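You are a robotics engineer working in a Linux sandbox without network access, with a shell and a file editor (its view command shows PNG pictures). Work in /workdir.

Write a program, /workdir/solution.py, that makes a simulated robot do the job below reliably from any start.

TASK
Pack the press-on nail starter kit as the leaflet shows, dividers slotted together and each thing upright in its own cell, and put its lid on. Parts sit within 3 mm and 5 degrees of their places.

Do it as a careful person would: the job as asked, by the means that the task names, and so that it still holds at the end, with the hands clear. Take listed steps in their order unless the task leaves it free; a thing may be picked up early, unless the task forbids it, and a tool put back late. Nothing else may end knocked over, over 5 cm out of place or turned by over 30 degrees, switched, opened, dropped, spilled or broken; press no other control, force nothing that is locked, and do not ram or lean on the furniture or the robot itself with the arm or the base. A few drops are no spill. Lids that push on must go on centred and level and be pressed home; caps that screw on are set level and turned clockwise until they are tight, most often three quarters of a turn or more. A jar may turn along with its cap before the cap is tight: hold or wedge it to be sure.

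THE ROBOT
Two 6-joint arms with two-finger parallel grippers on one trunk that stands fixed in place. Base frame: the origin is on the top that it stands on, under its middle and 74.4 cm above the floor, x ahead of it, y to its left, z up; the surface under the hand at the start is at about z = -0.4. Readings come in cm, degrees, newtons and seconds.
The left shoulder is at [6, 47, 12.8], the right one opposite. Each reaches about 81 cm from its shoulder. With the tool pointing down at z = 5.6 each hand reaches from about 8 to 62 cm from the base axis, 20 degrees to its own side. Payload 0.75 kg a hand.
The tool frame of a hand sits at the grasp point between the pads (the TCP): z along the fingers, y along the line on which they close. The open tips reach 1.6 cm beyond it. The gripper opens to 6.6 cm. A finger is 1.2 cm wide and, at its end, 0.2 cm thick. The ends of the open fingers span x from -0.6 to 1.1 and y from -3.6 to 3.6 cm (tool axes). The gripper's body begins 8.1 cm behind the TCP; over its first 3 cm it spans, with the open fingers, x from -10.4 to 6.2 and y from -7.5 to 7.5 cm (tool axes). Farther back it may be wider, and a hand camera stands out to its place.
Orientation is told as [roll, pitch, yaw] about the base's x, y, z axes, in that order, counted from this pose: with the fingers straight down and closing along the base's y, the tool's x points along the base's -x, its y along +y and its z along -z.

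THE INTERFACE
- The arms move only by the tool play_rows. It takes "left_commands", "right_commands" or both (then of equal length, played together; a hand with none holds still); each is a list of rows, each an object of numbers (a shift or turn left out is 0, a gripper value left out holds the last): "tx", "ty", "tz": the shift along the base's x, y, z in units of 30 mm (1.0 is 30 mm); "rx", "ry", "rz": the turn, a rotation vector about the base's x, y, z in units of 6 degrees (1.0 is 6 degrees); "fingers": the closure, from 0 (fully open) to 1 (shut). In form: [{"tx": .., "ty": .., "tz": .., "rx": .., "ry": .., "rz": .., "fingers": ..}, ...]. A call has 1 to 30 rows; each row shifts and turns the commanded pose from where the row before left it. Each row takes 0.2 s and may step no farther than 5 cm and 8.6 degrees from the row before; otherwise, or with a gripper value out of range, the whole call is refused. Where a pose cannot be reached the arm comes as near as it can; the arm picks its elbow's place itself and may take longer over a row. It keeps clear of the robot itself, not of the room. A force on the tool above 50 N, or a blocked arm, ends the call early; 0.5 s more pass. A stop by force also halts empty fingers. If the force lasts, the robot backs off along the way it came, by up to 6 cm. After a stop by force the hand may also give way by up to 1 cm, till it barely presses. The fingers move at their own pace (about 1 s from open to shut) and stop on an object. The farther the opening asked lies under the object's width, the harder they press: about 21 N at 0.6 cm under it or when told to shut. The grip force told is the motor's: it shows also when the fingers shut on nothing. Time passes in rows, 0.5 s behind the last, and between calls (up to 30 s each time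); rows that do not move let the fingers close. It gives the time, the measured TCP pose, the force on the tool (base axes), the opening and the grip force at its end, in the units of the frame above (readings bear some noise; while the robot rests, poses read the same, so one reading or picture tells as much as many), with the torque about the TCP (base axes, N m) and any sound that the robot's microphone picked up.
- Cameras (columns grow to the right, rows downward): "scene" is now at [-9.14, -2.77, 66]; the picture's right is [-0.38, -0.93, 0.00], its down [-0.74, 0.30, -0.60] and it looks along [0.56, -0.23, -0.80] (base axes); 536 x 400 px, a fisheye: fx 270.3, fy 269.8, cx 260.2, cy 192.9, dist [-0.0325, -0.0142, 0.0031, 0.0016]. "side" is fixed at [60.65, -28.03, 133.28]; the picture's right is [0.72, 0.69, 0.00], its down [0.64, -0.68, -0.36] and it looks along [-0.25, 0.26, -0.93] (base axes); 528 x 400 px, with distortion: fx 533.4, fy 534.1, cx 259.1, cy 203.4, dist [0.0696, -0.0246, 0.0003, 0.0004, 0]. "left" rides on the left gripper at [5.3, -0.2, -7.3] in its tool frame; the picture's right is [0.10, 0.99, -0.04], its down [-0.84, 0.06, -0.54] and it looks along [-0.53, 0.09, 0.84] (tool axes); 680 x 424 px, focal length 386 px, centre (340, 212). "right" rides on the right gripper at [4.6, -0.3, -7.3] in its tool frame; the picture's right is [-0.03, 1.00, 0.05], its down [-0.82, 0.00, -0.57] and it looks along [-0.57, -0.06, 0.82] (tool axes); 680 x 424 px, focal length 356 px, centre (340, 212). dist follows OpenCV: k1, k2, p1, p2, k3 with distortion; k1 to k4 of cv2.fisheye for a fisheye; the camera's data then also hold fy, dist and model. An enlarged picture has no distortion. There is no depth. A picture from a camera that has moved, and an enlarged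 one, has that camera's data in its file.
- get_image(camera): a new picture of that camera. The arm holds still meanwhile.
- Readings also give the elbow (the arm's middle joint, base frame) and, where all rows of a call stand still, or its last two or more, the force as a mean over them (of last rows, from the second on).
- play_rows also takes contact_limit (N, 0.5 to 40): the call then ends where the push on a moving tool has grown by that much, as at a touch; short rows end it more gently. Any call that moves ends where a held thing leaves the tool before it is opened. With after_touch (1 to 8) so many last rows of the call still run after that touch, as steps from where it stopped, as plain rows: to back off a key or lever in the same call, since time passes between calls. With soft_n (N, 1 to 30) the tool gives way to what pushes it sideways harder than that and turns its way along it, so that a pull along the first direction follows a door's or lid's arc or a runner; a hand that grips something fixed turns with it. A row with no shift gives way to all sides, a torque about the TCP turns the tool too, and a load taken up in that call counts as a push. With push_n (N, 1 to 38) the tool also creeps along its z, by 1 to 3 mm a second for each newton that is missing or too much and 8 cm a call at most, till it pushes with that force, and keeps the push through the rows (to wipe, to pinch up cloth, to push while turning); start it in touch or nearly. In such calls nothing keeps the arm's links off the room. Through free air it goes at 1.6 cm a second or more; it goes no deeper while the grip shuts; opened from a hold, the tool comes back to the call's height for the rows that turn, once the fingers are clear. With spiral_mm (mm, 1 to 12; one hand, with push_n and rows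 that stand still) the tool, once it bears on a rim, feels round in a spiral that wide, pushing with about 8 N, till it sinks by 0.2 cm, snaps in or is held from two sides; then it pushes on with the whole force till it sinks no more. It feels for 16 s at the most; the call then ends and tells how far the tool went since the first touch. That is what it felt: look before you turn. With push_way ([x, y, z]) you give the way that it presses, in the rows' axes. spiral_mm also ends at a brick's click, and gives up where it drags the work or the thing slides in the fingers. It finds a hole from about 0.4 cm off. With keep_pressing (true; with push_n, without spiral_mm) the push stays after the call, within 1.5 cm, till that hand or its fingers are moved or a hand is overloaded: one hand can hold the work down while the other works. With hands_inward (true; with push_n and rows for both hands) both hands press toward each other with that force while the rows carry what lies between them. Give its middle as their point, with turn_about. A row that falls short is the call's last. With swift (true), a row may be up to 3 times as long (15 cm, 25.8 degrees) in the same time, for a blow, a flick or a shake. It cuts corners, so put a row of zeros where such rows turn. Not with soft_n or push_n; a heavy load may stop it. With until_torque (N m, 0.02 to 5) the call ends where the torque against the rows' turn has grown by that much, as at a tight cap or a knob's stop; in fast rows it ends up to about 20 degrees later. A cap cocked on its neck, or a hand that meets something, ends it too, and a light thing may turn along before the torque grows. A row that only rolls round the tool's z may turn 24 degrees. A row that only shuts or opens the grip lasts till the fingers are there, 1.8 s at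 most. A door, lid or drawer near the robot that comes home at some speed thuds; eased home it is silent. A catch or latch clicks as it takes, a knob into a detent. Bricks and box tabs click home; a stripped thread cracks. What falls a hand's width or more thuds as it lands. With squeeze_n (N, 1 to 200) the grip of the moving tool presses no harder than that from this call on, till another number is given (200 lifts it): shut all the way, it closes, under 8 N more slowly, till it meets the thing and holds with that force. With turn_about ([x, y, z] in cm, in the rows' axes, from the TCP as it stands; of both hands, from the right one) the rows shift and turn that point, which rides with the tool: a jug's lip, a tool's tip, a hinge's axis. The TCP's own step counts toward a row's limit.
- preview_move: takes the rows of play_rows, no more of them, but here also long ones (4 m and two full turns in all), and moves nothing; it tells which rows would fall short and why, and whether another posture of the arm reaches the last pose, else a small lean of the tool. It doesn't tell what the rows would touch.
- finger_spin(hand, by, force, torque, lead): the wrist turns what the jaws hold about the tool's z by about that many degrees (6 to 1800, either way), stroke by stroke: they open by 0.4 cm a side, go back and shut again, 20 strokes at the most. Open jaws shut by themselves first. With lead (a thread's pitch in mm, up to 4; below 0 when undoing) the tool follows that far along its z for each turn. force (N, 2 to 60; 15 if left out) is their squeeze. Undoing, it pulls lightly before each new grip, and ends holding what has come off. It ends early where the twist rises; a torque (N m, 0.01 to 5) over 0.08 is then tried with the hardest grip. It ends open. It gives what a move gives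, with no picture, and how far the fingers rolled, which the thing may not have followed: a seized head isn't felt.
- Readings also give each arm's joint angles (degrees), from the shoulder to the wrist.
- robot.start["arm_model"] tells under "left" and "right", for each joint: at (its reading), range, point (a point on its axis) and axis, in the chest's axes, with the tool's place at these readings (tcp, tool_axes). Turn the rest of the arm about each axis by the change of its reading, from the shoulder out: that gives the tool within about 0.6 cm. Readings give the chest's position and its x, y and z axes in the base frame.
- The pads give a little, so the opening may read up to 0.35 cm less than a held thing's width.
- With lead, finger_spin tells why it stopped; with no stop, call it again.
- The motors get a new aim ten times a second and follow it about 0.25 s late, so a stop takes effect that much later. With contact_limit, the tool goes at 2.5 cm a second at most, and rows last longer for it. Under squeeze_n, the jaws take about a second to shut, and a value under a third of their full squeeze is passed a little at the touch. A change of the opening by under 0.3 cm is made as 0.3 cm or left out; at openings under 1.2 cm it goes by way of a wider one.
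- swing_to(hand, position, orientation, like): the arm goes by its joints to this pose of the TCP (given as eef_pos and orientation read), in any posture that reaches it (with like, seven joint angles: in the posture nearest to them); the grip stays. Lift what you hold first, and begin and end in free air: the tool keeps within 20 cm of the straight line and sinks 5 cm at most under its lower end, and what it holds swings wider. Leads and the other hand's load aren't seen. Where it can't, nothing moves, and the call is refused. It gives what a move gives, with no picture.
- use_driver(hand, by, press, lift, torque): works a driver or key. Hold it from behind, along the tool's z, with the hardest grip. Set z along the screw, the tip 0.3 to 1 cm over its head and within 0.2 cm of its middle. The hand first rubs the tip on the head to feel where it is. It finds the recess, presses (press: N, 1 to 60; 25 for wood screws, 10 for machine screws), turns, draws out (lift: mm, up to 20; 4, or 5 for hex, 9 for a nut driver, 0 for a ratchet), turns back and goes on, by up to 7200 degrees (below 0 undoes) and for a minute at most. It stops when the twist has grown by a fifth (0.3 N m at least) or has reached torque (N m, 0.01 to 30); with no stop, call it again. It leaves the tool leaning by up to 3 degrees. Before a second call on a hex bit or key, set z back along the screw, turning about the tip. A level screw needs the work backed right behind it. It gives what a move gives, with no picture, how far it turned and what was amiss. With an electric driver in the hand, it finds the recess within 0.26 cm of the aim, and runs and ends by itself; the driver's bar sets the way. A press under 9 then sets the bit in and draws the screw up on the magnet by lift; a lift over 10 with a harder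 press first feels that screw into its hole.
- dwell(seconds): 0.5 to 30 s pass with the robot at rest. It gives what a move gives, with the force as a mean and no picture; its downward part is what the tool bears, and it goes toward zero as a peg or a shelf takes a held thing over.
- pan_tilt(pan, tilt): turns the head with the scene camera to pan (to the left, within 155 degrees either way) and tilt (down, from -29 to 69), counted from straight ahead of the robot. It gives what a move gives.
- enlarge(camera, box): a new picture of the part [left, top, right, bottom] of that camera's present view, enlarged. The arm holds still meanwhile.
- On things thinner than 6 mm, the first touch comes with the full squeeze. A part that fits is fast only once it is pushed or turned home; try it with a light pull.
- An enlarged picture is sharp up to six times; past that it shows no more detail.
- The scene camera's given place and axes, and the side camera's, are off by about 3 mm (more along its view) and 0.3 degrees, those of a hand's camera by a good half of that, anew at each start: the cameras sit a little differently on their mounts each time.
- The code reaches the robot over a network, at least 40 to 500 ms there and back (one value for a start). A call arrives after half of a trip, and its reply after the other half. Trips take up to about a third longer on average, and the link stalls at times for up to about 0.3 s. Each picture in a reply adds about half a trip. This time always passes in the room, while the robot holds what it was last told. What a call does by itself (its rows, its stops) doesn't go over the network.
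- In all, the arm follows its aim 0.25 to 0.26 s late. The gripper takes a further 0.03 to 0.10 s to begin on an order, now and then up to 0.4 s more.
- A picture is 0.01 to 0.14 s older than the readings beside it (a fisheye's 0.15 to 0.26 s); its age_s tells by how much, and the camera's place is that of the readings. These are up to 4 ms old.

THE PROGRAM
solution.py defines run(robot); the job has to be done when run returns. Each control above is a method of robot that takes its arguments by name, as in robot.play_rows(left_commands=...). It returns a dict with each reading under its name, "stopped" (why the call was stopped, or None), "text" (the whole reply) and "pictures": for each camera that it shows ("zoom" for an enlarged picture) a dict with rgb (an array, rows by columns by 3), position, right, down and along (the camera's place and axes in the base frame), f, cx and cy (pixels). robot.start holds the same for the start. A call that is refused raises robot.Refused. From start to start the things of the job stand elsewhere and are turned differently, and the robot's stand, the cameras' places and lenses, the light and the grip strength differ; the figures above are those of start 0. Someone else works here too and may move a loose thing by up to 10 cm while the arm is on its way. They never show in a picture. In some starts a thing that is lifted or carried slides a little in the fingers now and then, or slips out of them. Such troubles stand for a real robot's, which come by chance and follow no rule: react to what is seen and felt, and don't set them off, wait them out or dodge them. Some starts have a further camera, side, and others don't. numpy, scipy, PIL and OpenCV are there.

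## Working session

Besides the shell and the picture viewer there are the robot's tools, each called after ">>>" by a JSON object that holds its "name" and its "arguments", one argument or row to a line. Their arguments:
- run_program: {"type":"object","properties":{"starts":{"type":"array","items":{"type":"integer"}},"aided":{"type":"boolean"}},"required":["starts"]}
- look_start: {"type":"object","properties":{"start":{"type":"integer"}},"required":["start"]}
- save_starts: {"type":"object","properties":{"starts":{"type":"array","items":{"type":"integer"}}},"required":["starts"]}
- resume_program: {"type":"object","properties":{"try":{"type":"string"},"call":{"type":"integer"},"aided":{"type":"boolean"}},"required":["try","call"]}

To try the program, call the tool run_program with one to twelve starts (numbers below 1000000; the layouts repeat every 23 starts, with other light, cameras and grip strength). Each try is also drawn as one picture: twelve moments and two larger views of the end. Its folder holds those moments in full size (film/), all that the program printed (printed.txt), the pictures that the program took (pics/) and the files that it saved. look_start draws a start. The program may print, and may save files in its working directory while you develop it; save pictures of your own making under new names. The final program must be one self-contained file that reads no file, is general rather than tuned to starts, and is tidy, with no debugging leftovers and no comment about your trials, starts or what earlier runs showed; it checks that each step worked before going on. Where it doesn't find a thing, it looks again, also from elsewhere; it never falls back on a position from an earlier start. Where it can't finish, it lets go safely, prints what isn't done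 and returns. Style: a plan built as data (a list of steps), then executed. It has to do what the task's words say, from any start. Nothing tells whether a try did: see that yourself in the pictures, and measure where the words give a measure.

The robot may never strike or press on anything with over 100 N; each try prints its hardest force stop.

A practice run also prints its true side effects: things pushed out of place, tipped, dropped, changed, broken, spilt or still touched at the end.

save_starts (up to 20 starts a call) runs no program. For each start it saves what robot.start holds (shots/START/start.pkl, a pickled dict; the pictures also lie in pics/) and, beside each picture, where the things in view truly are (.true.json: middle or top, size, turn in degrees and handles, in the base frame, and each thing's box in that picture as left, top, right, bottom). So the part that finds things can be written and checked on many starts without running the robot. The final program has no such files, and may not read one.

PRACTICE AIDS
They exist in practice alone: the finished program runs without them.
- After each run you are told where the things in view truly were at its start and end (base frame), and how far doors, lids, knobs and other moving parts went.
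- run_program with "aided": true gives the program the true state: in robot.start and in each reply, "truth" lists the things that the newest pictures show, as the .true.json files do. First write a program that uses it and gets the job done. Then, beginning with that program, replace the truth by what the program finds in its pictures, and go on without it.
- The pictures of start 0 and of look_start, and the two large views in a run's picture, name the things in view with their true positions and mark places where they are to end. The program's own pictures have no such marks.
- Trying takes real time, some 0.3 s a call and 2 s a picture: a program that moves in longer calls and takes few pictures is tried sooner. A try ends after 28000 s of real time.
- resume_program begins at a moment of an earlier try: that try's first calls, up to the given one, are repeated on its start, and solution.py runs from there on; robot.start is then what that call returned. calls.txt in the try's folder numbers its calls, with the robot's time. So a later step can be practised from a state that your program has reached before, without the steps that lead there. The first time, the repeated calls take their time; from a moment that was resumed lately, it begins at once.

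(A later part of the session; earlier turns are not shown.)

```bash
cd /workdir && cat src/30_vision.py src/35_survey.py
```

```text
# ---------------------------------------------------------------- edge fitting

# From log RGB to (brightness, red against green, yellow against blue). Differences
# of these do not depend on a camera's exposure or colour cast.
TONE = np.array([[0.3, 0.3, 0.3], [0.71, -0.71, 0.0], [0.41, 0.41, -0.82]], np.float32)
SIDE_SHADE = 0.35
PIXEL_NOISE = 1.5
MAP_CORNER, MAP_SIZE, MAP_CELL = np.array([0.0, -52.0]), np.array([74.0, 104.0]), 0.5


def tone(rgb):
    return np.log(np.asarray(rgb, np.float32) + 12) @ TONE.T


class View(Body):
    """A pinhole picture together with the frame of its camera."""

    def __init__(self, picture):
        pose = at(*picture["position"])
        axes = np.array([picture["right"], picture["down"], picture["along"]]).T
        pose[:3, :3] = Rotation.from_matrix(axes).as_matrix()
        super().__init__(pose)
        self.f, self.centre = picture["f"], np.array([picture["cx"], picture["cy"]]) - 0.5
        self.rgb = cv2.GaussianBlur(picture["rgb"].astype(np.float32), (0, 0), 0.7)
        self.size = np.array(self.rgb.shape[1::-1])
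        self.clear = np.ones(self.rgb.shape[:2], np.float32)

    def project(self, points):
        local = apply(inverse(self.world()), points)
        return local[..., :2] / np.maximum(local[..., 2:], 0.2) * self.f + self.centre

    def rays(self, pixels):
        flat = (pixels - self.centre) / self.f
        return unit(np.concatenate([flat, np.ones_like(flat[..., :1])], -1)) @ self.world()[:3, :3].T

    def on_plane(self, pixels, z):
        eye, rays = self.world()[:3, 3], self.rays(pixels)
        return eye + rays * (z - eye[2]) / np.minimum(rays[..., 2:], -0.05)

    def hide(self, points, margin):
        """Marks what lies behind the hull of these points as not to be used."""
        hull = cv2.convexHull(np.clip(self.project(points), -2e4, 2e4).astype(np.int32))
        cv2.fillConvexPoly(self.clear, hull, 0)
        cv2.polylines(self.clear, [hull], True, 0, 2 * int(margin) + 1)


def lookup(image, pixels):
    """Bilinear samples of an image at an array of pixels; 0 outside it."""
    flat = pixels.reshape(-1, 2).astype(np.float32)
    grid = np.resize(flat, (len(flat) // 1000 + 1, 1000, 2))
    values = cv2.remap(image, grid, None, cv2.INTER_LINEAR)
    return values.reshape(-1, *image.shape[2:])[:len(flat)].reshape(*pixels.shape[:-1], *image.shape[2:])


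Edges = namedtuple("Edges", "body edge local along step")


def edge_points(view, body, spacing):
    """Evenly spread points on the outlines and sharp creases of a body's solids."""
    shape, pose = body.shape, body.world()
    eye = apply(inverse(pose), view.world()[:3, 3])
    a, b = shape.points[shape.ends[:, 0]], shape.points[shape.ends[:, 1]]
    facing = (np.einsum("efk,ek->ef", shape.normals, eye - a) > 0).sum(1)
    sharp = (shape.normals[:, 0] * shape.normals[:, 1]).sum(1) < 0.6
    length = norm(b - a) * ((facing == 1) | ((facing == 2) & sharp))
    length *= norm(np.cross(unit(b - a), unit(eye - a)))
    total = np.cumsum(length)
    gap = spacing * norm(eye - shape.middle) / view.f
    marks = np.arange(gap / 2, total[-1], gap)
    edge = np.searchsorted(total, marks)
    share = ((total[edge] - marks) / length[edge])[:, None]
    return edge, b[edge] + (a - b)[edge] * share, unit(b - a)[edge]


def across(view, points, along):
    """Pixels of points on edges, and the edges' normals in the picture."""
    pixels = view.project(points)
    tangent = unit(view.project(points + 0.01 * along) - pixels)
    return pixels, tangent[:, ::-1] * [1, -1]


def agreement(seen, step):
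    """0 to 1: how well a seen step of tone matches the expected one, whose brightness is a bit uncertain."""
    light = np.clip(seen[..., 0], step[..., 0] - 0.08, step[..., 0] + 0.08)
    size, wanted = norm(seen), np.sqrt(light ** 2 + step[..., 1] ** 2 + step[..., 2] ** 2)
    along = seen[..., 0] * light + seen[..., 1] * step[..., 1] + seen[..., 2] * step[..., 2]
    return (np.maximum(along, 0) / (wanted + 1e-6)) ** 2 / (size ** 2 + (0.03 + 0.2 * wanted) ** 2)


class Scene:
    """What stands on the table, and the tones in which each material shows on top and at the side."""

    def __init__(self):
        self.bodies = []
        self.table = -0.5
        self.tones = {material: tone(rgb) - [[0, 0, 0], [SIDE_SHADE, 0, 0]] for material, rgb in COLOURS.items()}
        self.ground = None

    def ground_tone(self, points):
        cells = np.clip((points[:, :2] - MAP_CORNER) / MAP_CELL, 0, np.array(self.ground.shape[1::-1]) - 1)
        return lookup(self.ground, cells)

    def render(self, view, pixels, bodies):
        """Distance and expected tone at these pixels."""
        eye, rays = view.world()[:3, 3], view.rays(pixels)
        depth = np.full(len(rays), np.inf)
        tones = self.ground_tone(view.on_plane(pixels, self.table))
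        for body in bodies:
            near = np.flatnonzero(norm(np.cross(rays, body.middle() - eye)) < body.shape.radius)
            if len(near):
                pose = body.world()
                reach, solid, normal = body.shape.cast(apply(inverse(pose), eye), rays[near] @ pose[:3, :3])
                hit = reach < depth[near]
                top, side = np.stack([self.tones[m] for m in body.shape.materials], 1)[:, solid[hit]]
                level = np.maximum(normal[hit] @ pose[2, :3], 0)[:, None]
                depth[near[hit]], tones[near[hit]] = reach[hit], side + (top - side) * level
        return depth, tones

    def edges(self, view, body, spacing=5.0):
        """The body's edge points that show in a view, with the step of tone across each."""
        edge, local, along = edge_points(view, body, spacing)
        pose = body.world()
        points = apply(pose, local)
        pixels, normal = across(view, points, along @ pose[:3, :3].T)
        keep = np.flatnonzero(lookup(view.clear, pixels) > 0.99)
        sides = np.vstack([pixels[keep] - 1.3 * normal[keep], pixels[keep] + 1.3 * normal[keep]])
        bodies = self.bodies + [body] * (body not in self.bodies)
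        depth, tones = self.render(view, sides, bodies)
        beyond = depth.reshape(2, -1) - norm(points[keep] - view.world()[:3, 3])
        step = tones[len(keep):] - tones[:len(keep)]
        shows = (np.abs(beyond).min(0) < 0.5) & (beyond.min(0) > -0.8) & (norm(step) > 0.1)
        keep = keep[shows]
        return Edges(body, edge[keep], local[keep], along[keep], step[shows])


def placed(view, edges):
    pose = edges.body.world()
    points = apply(pose, edges.local)
    return (points, *across(view, points, edges.along @ pose[:3, :3].T))


def match(view, edges, reach):
    """For each edge point: the best pixel within reach along its normal, the normal, a score."""
    _, pixels, normal = placed(view, edges)
    offsets = np.arange(-int(reach) - 3, int(reach) + 4)
    line = pixels[:, None] + normal[:, None] * offsets[:, None]
    aside = (normal[:, ::-1] * [1.5, -1.5])[:, None]
    rgb = (lookup(view.rgb, line - aside) + lookup(view.rgb, line) + lookup(view.rgb, line + aside)) / 3
    clear = np.minimum(lookup(view.clear, line - aside), lookup(view.clear, line + aside)) > 0.99
    tones = tone(rgb)
    change = rgb[:, 2:] - rgb[:, :-2]
    slope = norm(change - 0.5 * change.mean(2, keepdims=True))
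    left, mid, right = slope[:, :-2], slope[:, 1:-1], slope[:, 2:]
    score = agreement(tones[:, 4:] - tones[:, :-4], edges.step[:, None])
    score *= (mid >= left) & (mid > right) & clear[:, 4:] & clear[:, :-4]
    place = offsets[2:-2] + np.clip(0.5 * (right - left) / np.maximum(2 * mid - left - right, 1e-6), -1, 1)
    best = np.arange(len(pixels)), (score * np.exp(-(place / (reach + 0.5)) ** 2)).argmax(1)
    return pixels + normal * place[best][:, None], normal, score[best]


def support(view, edges, within=1.5):
    """0 to 1 for each edge point: how clearly the picture shows it where it is expected."""
    if not len(edges.local):
        return np.zeros(0)
    found, _, score = match(view, edges, within)
    return score * (norm(found - placed(view, edges)[1]) < within)


def spread(body, shift, height, tilt, yaw):
    """A covariance in the body's own axes, from spreads that are told in the room's."""
    axes = block_diag(*[body.world()[:3, :3]] * 2)
    return axes.T @ np.diag(np.maximum([shift, shift, height, tilt, tilt, yaw], 1e-4) ** 2) @ axes


def fit(scene, sights, free, reaches=(8, 5, 3, 2), priors=None):
    """Moves the free bodies until the models' edges lie on those in the pictures.

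    sights lists (view, body) pairs; free gives for each body the covariance of its pose about
    its prior, along and about its own axes. Returns the covariances after the fit.
    """
    priors = {body: body.pose for body in free} | (priors or {})
    normal_matrix = stiffness = np.linalg.inv(block_diag(*free.values()))
    for turn, reach in enumerate(reaches):
        if turn % 2 == 0:
            seen = [(view, scene.edges(view, body)) for view, body in sights]
        matches = [(view, edges, *match(view, edges, reach)) for view, edges in seen if len(edges.local)]
        for width in (0.7 * reach, 0.5 * reach, 0.35 * reach):
            normal_matrix = stiffness.copy()
            pull = stiffness @ np.concatenate([untwist(inverse(body.pose) @ priors[body]) for body in free])
            for view, edges, found, normal, score in matches:
                points, pixels, _ = placed(view, edges)
                camera = view.world()
                inward = -((pixels - view.centre) * normal).sum(1, keepdims=True)
                gradient = np.hstack([view.f * normal, inward]) @ camera[:3, :3].T
                gradient /= ((points - camera[:3, 3]) @ camera[:3, 2])[:, None]
                columns = []
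                for body in free:
                    sign, pose = edges.body.rides_on(body) - view.rides_on(body), body.world()
                    columns += [sign * gradient @ pose[:3, :3],
                                sign * np.cross(points - pose[:3, 3], gradient) @ pose[:3, :3]]
                jacobian = np.hstack(columns)
                miss = ((found - pixels) * normal).sum(1)
                weight = score / (1 + (miss / width) ** 2) ** 2 / PIXEL_NOISE ** 2
                normal_matrix += jacobian.T @ (jacobian * weight[:, None])
                pull += jacobian.T @ (weight * miss)
            for body, step in zip(free, np.linalg.solve(normal_matrix, pull).reshape(-1, 6)):
                body.pose = body.pose @ twist(step)
    covariance = np.linalg.inv(normal_matrix)
    return {body: covariance[6 * k:6 * k + 6, 6 * k:6 * k + 6] for k, body in enumerate(free)}


def slopes(view, blur):
    """The change of tone to the right and downward at each pixel, scaled to a step's height."""
    tones = cv2.GaussianBlur(tone(view.rgb), (0, 0), blur)
    clear = cv2.erode(view.clear, np.ones((2 * int(blur) + 3,) * 2, np.uint8), borderValue=0)
    down, right = np.gradient(tones, axis=(0, 1))
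    return np.stack([right, down], 2) * (2.8 * blur * clear)[..., None, None]


def shifted_scores(slope_map, pixels, normal, step, shifts):
    """Mean agreement of edge points with a picture, for each shift of them all."""
    spots = np.rint(pixels + shifts[:, None]).astype(int)
    height, width = slope_map.shape[:2]
    there = slope_map[np.clip(spots[..., 1], 0, height - 1), np.clip(spots[..., 0], 0, width - 1)]
    normal = normal.astype(np.float32)
    return agreement(there[:, :, 0] * normal[:, :1] + there[:, :, 1] * normal[:, 1:], step).mean(1)


def square_grid(reach, pitch):
    line = pitch * np.arange(-int(reach / pitch), int(reach / pitch) + 1)
    return np.stack(np.meshgrid(line, line), -1).reshape(-1, 2)


def swivel(scene, view, bodies, angle):
    """Turns a hand camera's tool, by up to an angle, to where the bodies' edges agree best."""
    slope_map = slopes(view, 2.5)
    seen = [scene.edges(view, body, 12) for body in bodies]
    _, pixels, normal = (np.vstack(column) for column in zip(*[placed(view, edges) for edges in seen]))
    step = np.vstack([edges.step for edges in seen])
    shifts = square_grid(angle * view.f, 4)
    best = (0, np.zeros(3))
    for roll in np.unique(square_grid(angle, 1.5 * DEG)) if len(step) else []:
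        spin = at(yaw=roll)[:2, :2]
        scores = shifted_scores(slope_map, (pixels - view.centre) @ spin.T + view.centre,
                                normal @ spin.T, step, shifts)
        if scores.max() > best[0]:
            right, down = shifts[scores.argmax()] / view.f
            best = (scores.max(), [0.9 * down, -0.9 * right, -roll])
    view.parent.pose = view.world() @ twist([0, 0, 0, *best[1]]) @ inverse(view.pose)


# ---------------------------------------------------------------- finding things

# The plates and turrets of the arms, and the foot and post of the head camera.
STANDS = Shape([block((-18, 17), (s * 35.5, s * 58), (-0.5, 0.5)) for s in SIDES]
               + [block((-2, 14), (s * 39, s * 55), (0, 16)) for s in SIDES]
               + [block((-5, 5), (-5, 5), (-0.5, 2)), prism([(-3, 0), (3, 0), (-5, 50), (-10, 50)], (-3, 3), None)])


class Head:
    """The head camera. It stays still, so all its pictures share one frame and one colour balance."""

    def __init__(self, robot):
        self.robot = robot
        robot.pan_tilt(pan=0, tilt=55)
        self.lens = robot.get_image(camera="scene")["pictures"]["scene"]
        self.reference = None

    def enlarged(self, points):
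        lens = self.lens
        local = (np.asarray(points) - lens["position"]) @ np.array([lens["right"], lens["down"], lens["along"]]).T
        matrix = np.array([[lens["f"], 0, lens["cx"]], [0, lens["fy"], lens["cy"]], [0, 0, 1]])
        pixels = cv2.fisheye.distortPoints((local[:, :2] / local[:, 2:])[None], matrix, np.array(lens["dist"]))[0]
        size = np.array(lens["rgb"].shape[1::-1])
        half = np.clip(np.ptp(pixels, axis=0).max() / 2 + 4, 32, size.min() / 2)
        middle = np.clip((pixels.min(0) + pixels.max(0)) / 2, half, size - half)
        box = [int(edge) for edge in np.r_[middle - half, middle + half]]
        return self.robot.enlarge(camera="scene", box=box)["pictures"]["zoom"]

    def zoom(self, points):
        """A view that shows these points as large as it can."""
        view = View(self.enlarged(points))
        pixels = square_grid(250, 10) + view.size / 2
        there = self.reference.project(view.on_plane(pixels, 0))
        known = lookup(self.reference.clear, there) > 0.99
        if known.any():
            view.rgb *= np.median((lookup(self.reference.rgb, there) / (lookup(view.rgb, pixels) + 0.1))[known], 0)
        return view

    def panorama(self):
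        """One sharp view of the whole work area, balanced so that the leaflet's paper is white."""
        tiles = [block((2, 72), (-46, 46), (0, 26))[0]]
        tiles += [block(x, y, (0, 4))[0] for x in ((6, 37), (35, 76)) for y in ((-44, -15), (-16, 15), (14, 44))]
        view = stitch([self.enlarged(tile) for tile in tiles])
        (left, top), (right, bottom) = np.maximum(view.project([(58, 20, 26), (48, -25, 6)]), 0).astype(int)
        rgb = view.rgb[top:bottom, left:right].reshape(-1, 3)
        view.rgb *= COLOURS["paper"] / np.median(rgb[rgb.sum(1) >= np.percentile(rgb.sum(1), 70)], 0)
        self.reference = copy.deepcopy(view)
        for solid in STANDS.solids:
            view.hide(solid, 2)
        return view


def stitch(pictures, f=800):
    """Joins enlarged pictures into one; the first must cover the others."""
    canvas = {**pictures[0], "f": f, "cx": 0.5, "cy": 0.5}
    corners = View(canvas).project([(2, -47, 0), (2, 47, 0), (72, 0, 28)])
    origin, size = corners.min(0), np.ptp(corners, axis=0).astype(int)
    layers = []
    for picture in pictures:
        ratio, rgb = f / picture["f"], picture["rgb"].astype(np.float32)
        warp = np.c_[np.eye(2) * ratio, -origin - ratio * (np.array([picture["cx"], picture["cy"]]) - 0.5)]
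        layers.append((cv2.warpAffine(rgb, warp, size, borderMode=cv2.BORDER_REPLICATE),
                       cv2.warpAffine(np.ones(rgb.shape[:2]), warp, size) > 0.99))
    whole = layers[0][0].copy()
    for rgb, covered in layers[1:]:
        whole[covered] = rgb[covered] * np.median((layers[0][0][covered] + 1) / (rgb[covered] + 1), 0)
    return View({**canvas, "rgb": whole, "cx": 0.5 - origin[0], "cy": 0.5 - origin[1]})


def likeness(seen, wanted):
    """0 to 1: how alike two tones are. Hue counts most, then saturation, then brightness."""
    saturation, hue = norm(wanted[..., 1:]), unit(wanted[..., 1:])
    miss = seen - wanted
    paler = (miss[..., 1:] * hue).sum(-1) / (0.05 + 0.28 * saturation)
    off_hue = (miss[..., 1] * hue[..., 1] - miss[..., 2] * hue[..., 0]) / (0.05 + 0.12 * saturation)
    return np.exp(-0.5 * ((miss[..., 0] / 0.35) ** 2 + paler ** 2 + off_hue ** 2))


def map_pixels(view, z, cell=MAP_CELL):
    """Where the cells of a level map at height z are in a view. Rows run along y, columns along x."""
    x, y = (np.arange(low, low + size, cell) for low, size in zip(MAP_CORNER, MAP_SIZE))
    return view.project(np.stack(np.meshgrid(x, y, [z]), -1)[:, :, 0])


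def uncovered(view, bodies, margin=1):
    """The view's clear pixels that none of the bodies covers."""
    other = copy.copy(view)
    other.clear = view.clear.copy()
    for body in bodies:
        other.hide(apply(body.world(), body.shape.points), margin)
    return other.clear


def map_ground(scene, view):
    """Notes the tone of the table and trays, as the background of the things on them."""
    pixels = np.clip(map_pixels(view, scene.table), 0, view.size - 1)
    rgb = np.clip(lookup(view.rgb, pixels), 0, 255).astype(np.uint8)
    covered = lookup(uncovered(view, scene.bodies, 4), pixels) < 0.99
    scene.ground = tone(cv2.medianBlur(cv2.inpaint(rgb, covered.astype(np.uint8), 3, cv2.INPAINT_NS), 13))


def shown_pixels(scene, view, body):
    """Sample pixels at which a view should show the body, their expected tones, and the share not hidden."""
    corners = view.project(apply(body.world(), body.shape.points))
    pixels = corners.min(0) + (square_grid(0.5, 0.03) + 0.5) * np.ptp(corners, axis=0)
    own, tones = scene.render(view, pixels, [body])
    others, _ = scene.render(view, pixels, [other for other in scene.bodies if other is not body])
    shown = (own < others) & (lookup(view.clear, pixels) > 0.99)
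    return pixels[shown], tones[shown], shown.sum() / max(np.isfinite(own).sum(), 1)


def learn_tones(scene, view, body):
    """Notes how the body's materials look in today's light."""
    pixels, _, _ = shown_pixels(scene, view, body)
    pose = body.world()
    _, solid, normal = body.shape.cast(apply(inverse(pose), view.pose[:3, 3]), view.rays(pixels) @ pose[:3, :3])
    seen, materials = tone(lookup(view.rgb, pixels)), np.array(body.shape.materials)[solid]
    for material, face in itertools.product(set(materials), (0, 1)):
        chosen = (materials == material) & ((normal @ pose[2, :3] < 0.5) == face)
        if chosen.sum() >= 12:
            scene.tones[material][face] += 0.7 * (np.median(seen[chosen], 0) - scene.tones[material][face])


def presence(scene, view, body):
    """0 to 1: how well a head view shows the body where it is thought to be, in outline and colour."""
    pixels, tones, _ = shown_pixels(scene, view, body)
    edges = scene.edges(view, body, 3)
    if len(pixels) < 5 or len(edges.local) < 10:
        return 0.0
    clarity, normal = support(view, edges), placed(view, edges)[2]
    both_ways = np.linalg.det(normal.T * clarity @ normal) / np.linalg.det(normal.T @ normal + np.eye(2))
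    return np.sqrt(abs(both_ways) * likeness(tone(lookup(view.rgb, pixels)), tones).mean())


def ground_level(scene, view, body):
    """The height of what a body stands on: the table, or a tray, which is paler."""
    points = apply(body.world(), body.shape.points)[:, :2].astype(np.float32)
    middle, size, angle = cv2.minAreaRect(points)
    corners = cv2.boxPoints((middle, np.add(size, 1.2), angle))
    ring = np.linspace(corners, np.roll(corners, 1, 0), 15).reshape(-1, 2)
    pixels = view.project(np.c_[ring, np.full(len(ring), scene.table + TRAY / 2)])
    pixels = pixels[lookup(uncovered(view, scene.bodies + [body]), pixels) > 0.99]
    wood = np.median(scene.ground[44:164, 10:26].reshape(-1, 3), 0)[1:]
    on_tray = len(pixels) and np.mean(tone(lookup(view.rgb, pixels))[:, 1:] @ wood < 0.65 * wood @ wood) > 0.35
    return scene.table + TRAY * body.scale * bool(on_tray)


def patch_score(chart, cell, half, yaw):
    """How much a rectangle of these half sizes stands out at each place of a map."""
    grid = square_grid(norm(half) + 2.5, cell)
    side = round(len(grid) ** 0.5)
    ahead, aside = (np.abs(grid @ at(yaw=yaw)[:2, :2]) - half).T.reshape(2, side, side)
    inside = (ahead <= 0) & (aside <= 0)
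    around = ((ahead > 0) & (ahead < 2.5) & (aside <= 0)) | ((ahead <= 0) & (aside > 0.2) & (aside < 0.5))
    return cv2.filter2D(chart, -1, (inside - 0.6 * around) / inside.sum(), borderType=cv2.BORDER_CONSTANT)


def pattern_score(scene, view, chart, cell, z, body):
    """How much each place of a map of tones at height z looks like the body does where it is now."""
    grid = square_grid(1.3 * body.shape.radius, cell) + body.pose[:2, 3]
    side = round(len(grid) ** 0.5)
    depth, wanted = scene.render(view, view.project(np.c_[grid, np.full(len(grid), z)]), [body])
    weight = (np.isfinite(depth) / np.isfinite(depth).sum()).reshape(side, side)
    wanted_mean = weight.ravel() @ wanted
    wanted = cv2.GaussianBlur((wanted - wanted_mean).reshape(side, side, 3) * (weight > 0)[..., None], (0, 0), 0.7)
    wanted -= np.tensordot(weight, wanted)
    mean = cv2.filter2D(chart, -1, weight)
    variance = cv2.filter2D(norm(chart) ** 2, -1, weight) - norm(mean) ** 2
    shared = sum(cv2.filter2D(chart[..., k], -1, weight * wanted[..., k]) for k in range(3))
    return 2 * shared / (variance + np.sum(weight * norm(wanted) ** 2)) * likeness(mean, wanted_mean) ** 0.15


def guesses(scene, view, part, stance, yaws):
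    """Likely poses of a part in this stance, best first: by its pattern, colour or thin bright top."""
    size = np.ptp(apply(stance, part.shape.points), axis=0)
    faint = part.kind is SHORT_DIVIDER and size[1] < 1
    half, tones = np.maximum(size[:2] / 2, 0.14 if faint else 0.5), tone(view.rgb)
    free = uncovered(view, [body for body in scene.bodies if body is not part])
    if len(set(part.shape.materials)) > 1:
        cell, z, count = part.shape.radius / 18, scene.table + 0.7 * size[2], 4
        pixels = map_pixels(view, z, cell)
        chart = lookup(cv2.GaussianBlur(tones, (0, 0), 6 * cell), pixels)
        samples = [Body(at(40, 0, scene.table, yaw) @ stance, part.shape) for yaw in yaws]
        scores = (pattern_score(scene, view, chart, cell, z, sample) * lookup(free, pixels) for sample in samples)
    else:
        marks = likeness(tones, np.average(scene.tones[part.shape.materials[0]], 0, (size[1], size[2] / 2)))
        cell, foot, count = min(half[1], 0.25), scene.table + TRAY, 4
        chart = np.mean([lookup(marks * free, map_pixels(view, foot + share * size[2], cell))
                         for share in (0.25, 0.5, 0.75)], 0, np.float32)
        if faint:
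            ridge = cv2.morphologyEx(np.log(view.rgb.min(2) + 12), cv2.MORPH_TOPHAT, np.ones((7, 7)))
            chart *= np.minimum(lookup(ridge * free, map_pixels(view, foot + size[2], cell)) / 0.12, 1)
            count = 10
        scores = (patch_score(chart, cell, half, yaw) for yaw in yaws)
    best = best_yaw = 0
    for yaw, score in zip(yaws, scores):
        best, best_yaw = np.maximum(best, score), np.where(score > best, yaw, best_yaw)
    for _ in range(count):
        row, column = np.unravel_index(best.argmax(), best.shape)
        yaw = float(best_yaw[row, column])
        yield at(*(MAP_CORNER + cell * np.array([column, row])), scene.table + TRAY / 2, yaw) @ stance
        cv2.ellipse(best, ((float(column), float(row)), 2.4 * half / cell, yaw / DEG), 0, -1)


def settle(scene, view, part, reach, turns):
    """Brings a part from a rough place to where its edges agree best with a head view."""
    start, middle = part.pose, part.middle()
    pixels_per_cm = view.f / norm(middle - view.pose[:3, 3])
    pitch = max(reach * pixels_per_cm / 8, 1)
    slope_map, shifts = slopes(view, 0.6 * pitch), square_grid(reach * pixels_per_cm, pitch)
    best = (0, start)
    for yaw in turns:
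        part.pose = at(*middle, yaw) @ at(*-middle) @ start
        edges = scene.edges(view, part, 3 + part.shape.radius)
        if len(edges.local) > 5:
            scores = shifted_scores(slope_map, *placed(view, edges)[1:], edges.step, shifts)
            if scores.max() > best[0]:
                there = view.on_plane(view.project(middle) + shifts[scores.argmax()], middle[2])
                best = (scores.max(), at(*there - middle) @ part.pose)
    part.pose = best[1]
    fit(scene, [(view, part)], {part: spread(part, 2, 0.04 * part.shape.radius, 0, 0.2)}, np.linspace(2 * pitch + 1, 2, 4))


def stances(part, fallen):
    """Poses in which a part can rest, with the middle of its footprint at the origin."""
    poses = [twist([0, 0, 0, s * np.pi / 2, 0, 0]) for s in SIDES] if fallen else [np.eye(4)]
    spans = [apply(pose, part.shape.points) for pose in poses]
    return [at(*-(span.min(0) + span.max(0))[:2] / 2, -span[:, 2].min()) @ pose for pose, span in zip(poses, spans)]


def set_height(view, part, level):
    """Slides a part along the line of sight until it rests at this level. Returns the change of distance."""
    eye, foot = view.pose[:3, 3], apply(part.pose, part.shape.points)[:, 2].min()
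    ratio = (eye[2] - level) / (eye[2] - foot)
    part.pose = at(*(ratio - 1) * (np.r_[part.middle()[:2], foot] - eye)) @ part.pose
    return ratio


def find(scene, view, part, fallen=False):
    """Looks for a part all over a head view. Leaves it at the best place and returns its presence."""
    thin = part.shape.high[1] < 0.5 and not fallen
    turns = {0: 1, 4: 2}.get(part.kind.turns, 1) if fallen else part.kind.turns
    step = (3 if thin else 10) * DEG
    yaws = np.arange(-np.pi, 2 * np.pi / turns - np.pi, step) if turns else [0]
    trials = step * np.arange(-5, 5, 0.5) if part.kind.turns == 4 else step * np.arange(-1.5, 2, 0.5)
    best = (0.0, part.pose)
    for stance in stances(part, fallen):
        for part.pose in guesses(scene, view, part, stance, yaws):
            settle(scene, view, part, 1.2 + 0.1 * part.shape.radius, trials if turns else [0])
            best = max(best, (presence(scene, view, part), part.pose), key=lambda entry: entry[0])
            if best[0] > 0.5:
                break
    part.pose = best[1]
    return best[0]


def find_leaflet(scene, view, leaflet):
    leaflet.pose = next(guesses(scene, view, leaflet, np.eye(4), np.arange(-135, -44, 5) * DEG))
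    settle(scene, view, leaflet, 6, np.arange(-10, 11, 2.5) * DEG)
    fit(scene, [(view, leaflet)], {leaflet: spread(leaflet, 4, 3, 0.5 * DEG, 0.1)}, (12, 8, 6, 4, 3, 2))
    return support(view, scene.edges(view, leaflet), 2.5).mean()


def size_up(scene, view, part):
    """Gives a part the size at which, looking the same, it stands on the table."""
    eye = view.pose[:3, 3]
    ratio = (eye[2] - scene.table) / (eye[2] - part.pose[2, 3])
    part.pose = at(*(ratio - 1) * (part.pose[:3, 3] - eye)) @ part.pose
    part.resize(part.scale * ratio)
```

```bash
cd /workdir && cat src/40_arm.py src/45_plan.py
```

```text
# ---------------------------------------------------------------- the arms

DOWN = twist([0, 0, 0, 0, np.pi, 0])
JOINT_AXES = (2, 1, 1, 2, 1, 2)
FULL_OPENING = 6.6
TIP, PAD_MIDDLE = 1.56, 0.3

# In the tool's frame: the rail, the bracket, the camera and the wrist.
BULK = Shape([block((-3, 3), (-7.5, 7.5), (-12, -8.1)), block((-10.4, -3), (-2.8, 2.8), (-15, -8.1)),
              block((3, 7.5), (-2.2, 2.2), (-11, -6)), block((-3, 3), (-3.5, 3.5), (-22, -12))])
# Cross sections of a finger: z, lowest x, highest x, thickness.
FINGER = np.array([(TIP, -0.23, 0.79, 0.13), (-3.0, -0.98, 1.86, 1.62), (-6.0, -1.2, 2.1, 3.2)])


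def finger_points(opening, side, sections=FINGER):
    return np.array([(x, side * (opening / 2 + 0.03 + y), z) for z, low, high, thickness in sections
                     for x in (low, (low + high) / 2, high) for y in (0, thickness)])


class Trouble(Exception):
    """Something is not as it should be for going on."""


class Linkage:
    """An arm as its readings have it. Angles count from an arm that points straight up."""

    def __init__(self, start, hand):
        model = start["arm_model"][hand]
        points = np.array([model["point"][k] for k in (1, 3, 5)] + [model["tcp"]])
        self.shoulder = start["chest position"] + points[0] @ np.array(start["chest axes"])
        self.upper, self.fore, self.hand = norm(np.diff(points, axis=0))

    def frames(self, q):
        """The frame of each joint and, last, that of the tool."""
        pose, frames = at(*self.shoulder), []
        for angle, axis, length in zip(q, JOINT_AXES, (0, self.upper, self.fore, 0, 0, self.hand)):
            frames.append(pose @ twist(angle * np.eye(6)[3 + axis]))
            pose = frames[-1] @ at(z=length)
        return np.array(frames + [pose])

    def pose(self, q):
        return self.frames(q)[-1]

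    def solve(self, pose):
        """Joint angles for a tool pose; the elbow comes out straight if it is out of reach."""
        upper, fore = self.upper, self.fore
        wrist = pose[:3, 3] - self.hand * pose[:3, 2] - self.shoulder
        bend = np.arccos(np.clip((wrist @ wrist - upper ** 2 - fore ** 2) / (2 * upper * fore), -1, 1))
        lean = np.arctan2(norm(wrist[:2]), wrist[2]) - np.arctan2(fore * np.sin(bend), upper + fore * np.cos(bend))
        swing = np.arctan2(wrist[1], wrist[0])
        rest = twist([0, 0, 0, 0, -lean - bend, 0]) @ at(yaw=-swing) @ pose
        return np.array([swing, lean, bend, np.arctan2(rest[1, 2], rest[0, 2]),
                         np.arccos(np.clip(rest[2, 2], -1, 1)), np.arctan2(rest[2, 1], -rest[2, 0])])

    def jacobian(self, q):
        """Per joint: the tool's shift in the base's axes and its turn in its own."""
        frames = self.frames(q)
        axes = frames[range(6), :3, JOINT_AXES]
        return np.hstack([np.cross(axes, frames[6, :3, 3] - frames[:6, :3, 3]), axes @ frames[6, :3, :3]]).T

    def levers(self, q):
        """The lever that the arm's weight has on each joint, in forearm lengths."""
        frames = self.frames(q)
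        axes = frames[range(6), :3, JOINT_AXES]
        arms = apply(frames[6], [0, 0, -self.hand / 2]) - frames[:6, :3, 3]
        arms[1] += 0.55 * (frames[2, :3, 3] - frames[1, :3, 3])
        return (axes[:, 0] * arms[:, 1] - axes[:, 1] * arms[:, 0]) / self.fore


class Calibration:
    """Where the tool truly is for given readings; a Kalman filter fed by the hand camera."""

    OFFSET, FLEX, BASE, TOOL, LOCAL = (slice(k, k + 6) for k in range(0, 30, 6))
    SPREAD = np.concatenate([
        np.array([0.8, 0.8, 0.8, 2.5, 2.5, 2.5]) * DEG, np.array([0, 0.4, 0.4, 1, 1, 0]) * DEG,
        [0.6] * 3 + [0.4 * DEG] * 3, [0.06] * 3 + [0.25 * DEG] * 3, [0.06] * 3 + [0.15 * DEG] * 3, [0.01]])

    def __init__(self, linkage):
        self.linkage, self.q = linkage, np.zeros(6)
        self.state, self.covariance = np.zeros(len(self.SPREAD)), np.diag(self.SPREAD ** 2)

    def pose(self, q, change=0.0):
        state = self.state + change
        pose = self.linkage.pose(q + state[self.OFFSET] + state[self.FLEX] * self.linkage.levers(q))
        pose[:3, 3] *= 1 + state[-1]
        return twist(state[self.BASE]) @ pose @ twist(state[self.TOOL] + state[self.LOCAL])

    def solve(self, pose):
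        state = self.state
        pose = inverse(twist(state[self.BASE])) @ pose @ inverse(twist(state[self.TOOL] + state[self.LOCAL]))
        pose[:3, 3] /= 1 + state[-1]
        q = self.linkage.solve(pose) - state[self.OFFSET]
        return q - state[self.FLEX] * self.linkage.levers(q)

    def sensitivity(self):
        back = inverse(self.pose(self.q))
        return np.array([untwist(back @ self.pose(self.q, 1e-5 * e)) for e in np.eye(len(self.state))]).T / 1e-5

    def predict(self, q):
        """Lets the local correction fade with the way gone. Returns the tool's pose and covariance."""
        kept = np.ones(len(self.state))
        kept[self.LOCAL] = 0.93 * np.exp(-np.sum(((q - self.q) / [0.5, 0.7, 0.7, 1, 1, 2]) ** 2))
        self.q, self.state = q, self.state * kept
        self.covariance = self.covariance * np.outer(kept, kept) + np.diag((1 - kept ** 2) * self.SPREAD ** 2)
        sensitivity = self.sensitivity()
        return self.pose(q), sensitivity @ self.covariance @ sensitivity.T

    def correct(self, pose, covariance):
        """Takes in the tool's pose and covariance from a fit that began with the prediction."""
        sensitivity = self.sensitivity()
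        predicted = sensitivity @ self.covariance @ sensitivity.T
        gain = self.covariance @ sensitivity.T @ np.linalg.inv(predicted)
        self.state = self.state + gain @ untwist(inverse(self.pose(self.q)) @ pose)
        self.state = self.state + gain @ untwist(inverse(self.pose(self.q)) @ pose)
        self.covariance = self.covariance - gain @ (predicted - covariance) @ gain.T


class Motors:
    """Turns wanted joint angles into rows, leading each joint by its sag and its friction.

    Both are learnt from the readings, and so is the commanded pose, which the robot does not tell.
    """

    SAG, FRICTION = slice(6, 12), slice(12, 18)

    def __init__(self, linkage, q):
        self.linkage = linkage
        self.state = np.r_[np.zeros(6), 0, 0.59, 0.56, 1.5, 1.5, 0, 0.26, 0.58, 0.46, 0.11, 0.1, 0.32] * DEG
        self.covariance = np.diag((0.15 * self.state) ** 2)
        self.anchor(q, 0.3)

    def anchor(self, q, doubt):
        """Guesses the commanded pose anew from where the arm rests."""
        self.command = self.linkage.pose(q + 0.8 * self.state[self.SAG] * self.linkage.levers(q))
        self.covariance = block_diag(np.diag([doubt] * 3 + [1.5 * doubt * DEG] * 3) ** 2, self.covariance[6:, 6:])
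        self.direction = np.zeros(6)

    def rows(self, q, path):
        rows = []
        for aim in path:
            self.direction = np.sign(aim - q) * (np.abs(aim - q) > np.array([4, 5, 6, 8, 8, 12]) * 0.01 * DEG)
            q = np.where(self.direction, aim, q)
            lead = self.state[self.SAG] * self.linkage.levers(aim) + self.state[self.FRICTION] * self.direction
            command = self.linkage.pose(aim + lead)
            step = np.r_[(command - self.command)[:3, 3] / 3, untwist(command @ inverse(self.command))[3:] / (6 * DEG)]
            pieces = int(max(norm(step[:3]) / 1.6, norm(step[3:]) / 1.4)) + 1
            rows += [dict(zip(("tx", "ty", "tz", "rx", "ry", "rz"), map(float, step / pieces)))] * pieces
            self.command = command
        return rows

    def learn(self, before, q):
        """Learns from how far the joints that have just moved freely trail the command."""
        to_joints = np.linalg.inv(self.linkage.jacobian(q))
        model = np.hstack([-to_joints, np.diag(self.linkage.levers(q)), np.diag(self.direction)])
        noise = to_joints @ np.diag([0.05] * 3 + [0.1 * DEG] * 3) ** 2 @ to_joints.T + np.eye(6) * (0.11 * DEG) ** 2
        self.covariance[:6, :6] += np.diag([0.015] * 3 + [0.02 * DEG] * 3) ** 2
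        surprise = wrap(self.linkage.solve(self.command) - q) - model @ self.state
        expected = model @ self.covariance @ model.T + noise
        use = ((q - before) * self.direction > 0.1 * DEG) & (surprise ** 2 < 12 * expected.diagonal())
        if use.any():
            gain = self.covariance @ model[use].T @ np.linalg.inv(expected[np.ix_(use, use)])
            self.state = self.state + gain @ surprise[use]
            self.covariance = self.covariance - gain @ model[use] @ self.covariance
            self.command = at(*self.state[:3]) @ self.command @ twist([0, 0, 0, *self.state[3:6]])
            self.state[:6] = 0


class Arm:
    """One arm with its gripper and camera. Poses given to it are true ones."""

    def __init__(self, robot, hand):
        self.robot, self.hand = robot, hand
        self.linkage = Linkage(robot.start, hand)
        self.calibration = Calibration(self.linkage)
        self.tool, self.held = Body(np.eye(4)), None
        self.read(robot.start)
        self.motors = Motors(self.linkage, self.q)
        self.mount = inverse(self.tool.pose) @ View(robot.start["pictures"][hand]).pose
        self.rest = at(*self.linkage.shoulder * [1, 0.96, 0] + [20, 0, 28]) @ DOWN

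    def read(self, reply):
        pose = at(*reply[self.hand + "_eef_pos"])
        pose[:3, :3] = Rotation.from_euler("xyz", reply[self.hand + "_orientation"], degrees=True).as_matrix()
        self.q = self.linkage.solve(pose @ DOWN)
        self.tool.pose = self.calibration.pose(self.q)
        self.opening = reply[self.hand + "_gripper_width"]

    def play(self, rows):
        try:
            reply = self.robot.play_rows(**{self.hand + "_commands": rows})
            self.read(reply)
            reason = reply["stopped"]
        except self.robot.Refused as refusal:
            reason = refusal
        if reason:
            self.motors.anchor(self.q, 1.0)
            raise Trouble(f"the {self.hand} arm stopped: {reason}")

    def follow(self, path, touching=False):
        """Goes through these joint angles, one row each."""
        before = self.q
        rows = self.motors.rows(self.q, path)
        for first in range(0, len(rows), 30):
            self.play(rows[first:first + 30])
        if not touching:
            self.motors.learn(before, self.q)

    def line(self, start, end, pace):
        """Joint angles along a straight line, at a pace in cm a row."""
        shift, turn = end[:3, 3] - start[:3, 3], untwist(inverse(start) @ end)[3:]
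        count = int(max(norm(shift), norm(turn) * 20) / pace) + 1
        return [self.calibration.solve(at(*share * shift) @ start @ twist([0, 0, 0, *share * turn]))
                for share in np.arange(1, count + 1) / count]

    def move(self, pose, pace=1.0, touching=False):
        self.follow(self.line(self.tool.pose, pose, pace), touching)

    def align(self, pose, points, within, pace=1.0):
        """Goes to a pose and corrects until these points of the tool are where it has them."""
        self.move(pose, pace)
        goal, extra = self.calibration.solve(pose), np.zeros(6)
        for _ in range(6):
            if norm((apply(pose, points) - apply(self.tool.pose, points)) * [1, 1, 0.4]).max() < within:
                break
            before = self.q
            self.follow([goal + extra])
            stuck = (goal - self.q) * np.sign(goal - before) > 0.5 * np.abs(goal - before)
            extra = np.clip(extra + 0.6 * (goal - self.q), -0.3 * DEG, 0.3 * DEG) * stuck

    def set_fingers(self, opening):
        self.play([{"fingers": float(np.clip(1 - opening / FULL_OPENING, 0, 1))}])

    def view(self):
        view = View(self.robot.get_image(camera=self.hand)["pictures"][self.hand])
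        view.pose, view.parent = self.mount, self.tool
        return view

    def hide_fingers(self, view, margin):
        for side, sections in itertools.product(SIDES, (FINGER[:2], FINGER[1:])):
            view.hide(apply(self.tool.pose, finger_points(self.opening, side, sections)), margin)

    def hide(self, view):
        """Marks what the whole arm covers in a head view."""
        self.hide_fingers(view, 0.002 * view.f)
        for solid in BULK.solids:
            view.hide(apply(self.tool.pose, solid), 0.002 * view.f)
        joints = self.linkage.frames(self.q)[[1, 2, 4], :3, 3]
        ball = 4.5 * unit(np.array(list(itertools.product((-1, 0, 1), repeat=3))))
        for ends in (joints[:2], joints[1:]):
            view.hide((ends[:, None] + ball).reshape(-1, 3), 1)

    def find_mount(self):
        """Corrects the camera's place on the gripper by the outlines of the open fingers."""
        view, scene = self.view(), Scene()
        scene.ground, scene.tones["finger"] = tone(np.full((2, 2, 3), 170)), tone([COLOURS["finger"]] * 2)
        fingers = Body(np.eye(4), Shape([(finger_points(self.opening, s, FINGER[:2]), "finger") for s in SIDES]), self.tool)
        for side in SIDES:
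            view.hide(apply(self.tool.pose, finger_points(self.opening, side, FINGER[1:])), 8)
        fit(scene, [(view, fingers)], {view: np.diag([0.16] * 3 + [0.2 * DEG] * 3) ** 2}, (26, 18, 12, 8, 5, 3, 2, 2))
        found = support(view, scene.edges(view, fingers), 2.5).mean() > 0.5
        if found:
            self.mount = view.pose
        return found


# ---------------------------------------------------------------- choosing grasps and ways

# pose: the tool in the part's frame; opening: of the fingers before and after they hold it.
Grasp = namedtuple("Grasp", "pose width opening")
Route = namedtuple("Route", "cost arm grasp source destination")
BULK_POINTS = np.vstack([np.linspace(*BULK.points[ends], 6) for ends in BULK.ends])
FINGER_SECTIONS = np.vstack([np.linspace(*FINGER[:2], 10), np.linspace(*FINGER[1:], 4)[1:]])
CONTACT = 0.6


def alike(part, pose):
    """All poses in which the part looks as it does in this one."""
    turns = part.kind.turns or 24
    return [pose @ at(yaw=2 * np.pi * k / turns) for k in range(turns)]


def grasps(part, tilts):
    flips = (0, np.pi) if part.kind.turns == 1 else (0,)
    for grip, flip, tilt in itertools.product(part.kind.grips, flips, tilts):
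        spot = at(grip.x * part.scale, 0, grip.z * part.scale + CONTACT, grip.yaw + flip)
        pose = spot @ twist([0, 0, 0, 0, tilt, 0]) @ DOWN @ at(-PAD_MIDDLE, 0, CONTACT - TIP)
        width = grip.width * part.scale
        yield Grasp(pose, width, min(width + 1.15, FULL_OPENING))


def clearance(points, obstacles, enough):
    """The least distance from these points to the obstacles, up to what is enough."""
    for body in obstacles:
        near = points[norm(points - body.middle()) < body.shape.radius + enough]
        if len(near):
            enough = min(enough, body.shape.distance(apply(inverse(body.world()), near)).min())
    return enough


def strain(arm, pose):
    """How awkward a tool pose is for an arm; infinite if it is out of its range."""
    _, _, bend, roll, pitch, spin = np.abs(arm.calibration.solve(pose)) / DEG
    if not (24 < bend < 135 and roll < 110 and 22 < pitch < 119 and spin < 165):
        return np.inf
    return (max(45 - bend, 0) / 12) ** 2 + (max(35 - pitch, 0) / 10) ** 2 + (max(spin - 150, 0) / 15) ** 2


class Planner:
    """Weighs the ways of moving one part, with everything else where it is now."""

    def __init__(self, scene, arms, part):
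        self.arms, self.part, self.costs = arms, part, {}
        self.obstacles = [body for body in scene.bodies if not body.rides_on(part)] + [Body(np.eye(4), STANDS)]
        self.obstacles.append(Body(at(z=scene.table), Shape([block((-20, 90), (-70, 70), (-5, 0))])))

    def cost(self, arm, pose, opening, rise):
        """How poor a pose is for gripping or letting go, if the tool must rise so far from it."""
        key = (arm.hand, pose.round(3).tobytes(), opening, rise)
        if key not in self.costs:
            cost = max(strain(arm, pose), strain(arm, at(z=rise) @ pose))
            if cost < np.inf:
                fingers = np.vstack([finger_points(opening, side, FINGER_SECTIONS) for side in SIDES])
                finger_room = clearance(apply(pose, fingers), self.obstacles, 0.7)
                bulk_room = clearance(apply(pose, BULK_POINTS), self.obstacles, 2.5)
                cost += ((0.7 - finger_room) / 0.3) ** 2 + (2.5 - bulk_room) ** 2
                cost += (np.arccos(min(-pose[2, 2], 1)) / (28 * DEG)) ** 2
                bracket_in_view = max(unit(pose[:2, 3] + [9, 0]) @ unit(pose[:2, 0]) + 0.4, 0)
                cost += 1.2 * bracket_in_view ** 2 + 0.1 * (1 + pose[0, 0])
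                cost += np.inf if finger_room < -0.15 or bulk_room < 0.6 else 0
            self.costs[key] = cost
        return self.costs[key]

    def best_end(self, arm, grasp, ends):
        """Of ends given as (extra cost, part pose, rise): the least cost, and the part's pose for it."""
        return min(((extra + self.cost(arm, pose @ grasp.pose, grasp.opening, rise), pose)
                    for extra, end, rise in ends for pose in alike(self.part, end)),
                   key=lambda entry: entry[0], default=(np.inf, None))

    def route(self, source, ends):
        """The best arm and grasp for taking the part from a pose to one of the ends."""
        best = Route(np.inf, None, None, None, None)
        tilts = (0, 12, -12, 24, -24, 34, -34) if source[2, 2] > 0.7 else (35, -35, 45, -45, 55, -55)
        for arm, grasp in itertools.product(self.arms, grasps(self.part, np.array(tilts) * DEG)):
            taking, start = self.best_end(arm, grasp, [(0, source, 7.0)])
            if taking < best.cost:
                leaving, end = self.best_end(arm, grasp, ends)
                if taking + leaving < best.cost:
                    best = Route(taking + leaving, arm, grasp, start, end)
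        return best


def sweep(arm, start, end):
    """Joint angles for a smooth swing between two poses that does not dip on the way."""
    first, last = arm.calibration.solve(start), arm.calibration.solve(end)
    turn = np.abs(last - first) / DEG
    count = int(1.3 * max(norm(end[:3, 3] - start[:3, 3]) / 3.8, (turn[0] + turn[5]) / 8, turn.max() / 7)) + 1
    path = []
    for time in np.arange(1, count + 1) / count:
        share = time - np.sin(2 * np.pi * time) / 20
        pose = arm.calibration.pose(first + share * (last - first))
        pose[2, 3] = start[2, 3] + share * (end[2, 3] - start[2, 3])
        path.append(arm.calibration.solve(pose))
    return path


def way(scene, arm, end):
    """Joint angles that take the tool up, over everything and clear of the leaflet, and down to a pose."""
    load = np.vstack([finger_points(arm.opening, side) for side in SIDES])
    if arm.held:
        load = np.vstack([load, apply(arm.held.pose, arm.held.shape.points)])
    standing = [body for body in scene.bodies if not body.rides_on(arm.tool)]
    tall = [body for body in standing if body.name == "leaflet"] + [Body(np.eye(4), STANDS)]
    top = max([apply(body.world(), body.shape.points)[:, 2].max() for body in standing if body not in tall], default=0)
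    start = arm.tool.pose
    first, last = (at(z=max(top + 2 - apply(pose, load)[:, 2].min(), 0)) @ pose for pose in (start, end))
    best = (-np.inf, None)
    for back in (0, 5, 10, 15):
        turning_x = max(first[0, 3], last[0, 3]) - back
        stops = [first] + [at(x=turning_x - pose[0, 3]) @ pose for pose in (first, last) if pose[0, 3] > turning_x] + [last]
        path = [q for ends in zip(stops, stops[1:]) for q in sweep(arm, *ends)]
        room = [clearance(apply(arm.calibration.pose(q), np.vstack([load, BULK_POINTS])), tall, 3.0) for q in path]
        best = max(best, (min(room) - 0.05 * back, path), key=lambda entry: entry[0])
        if min(room) == 3.0:
            break
    rise = arm.line(start, first, 1.2) if first[2, 3] > start[2, 3] else []
    sink = arm.line(last, end, 1.2) if last[2, 3] > end[2, 3] else []
    return rise + best[1] + sink
```

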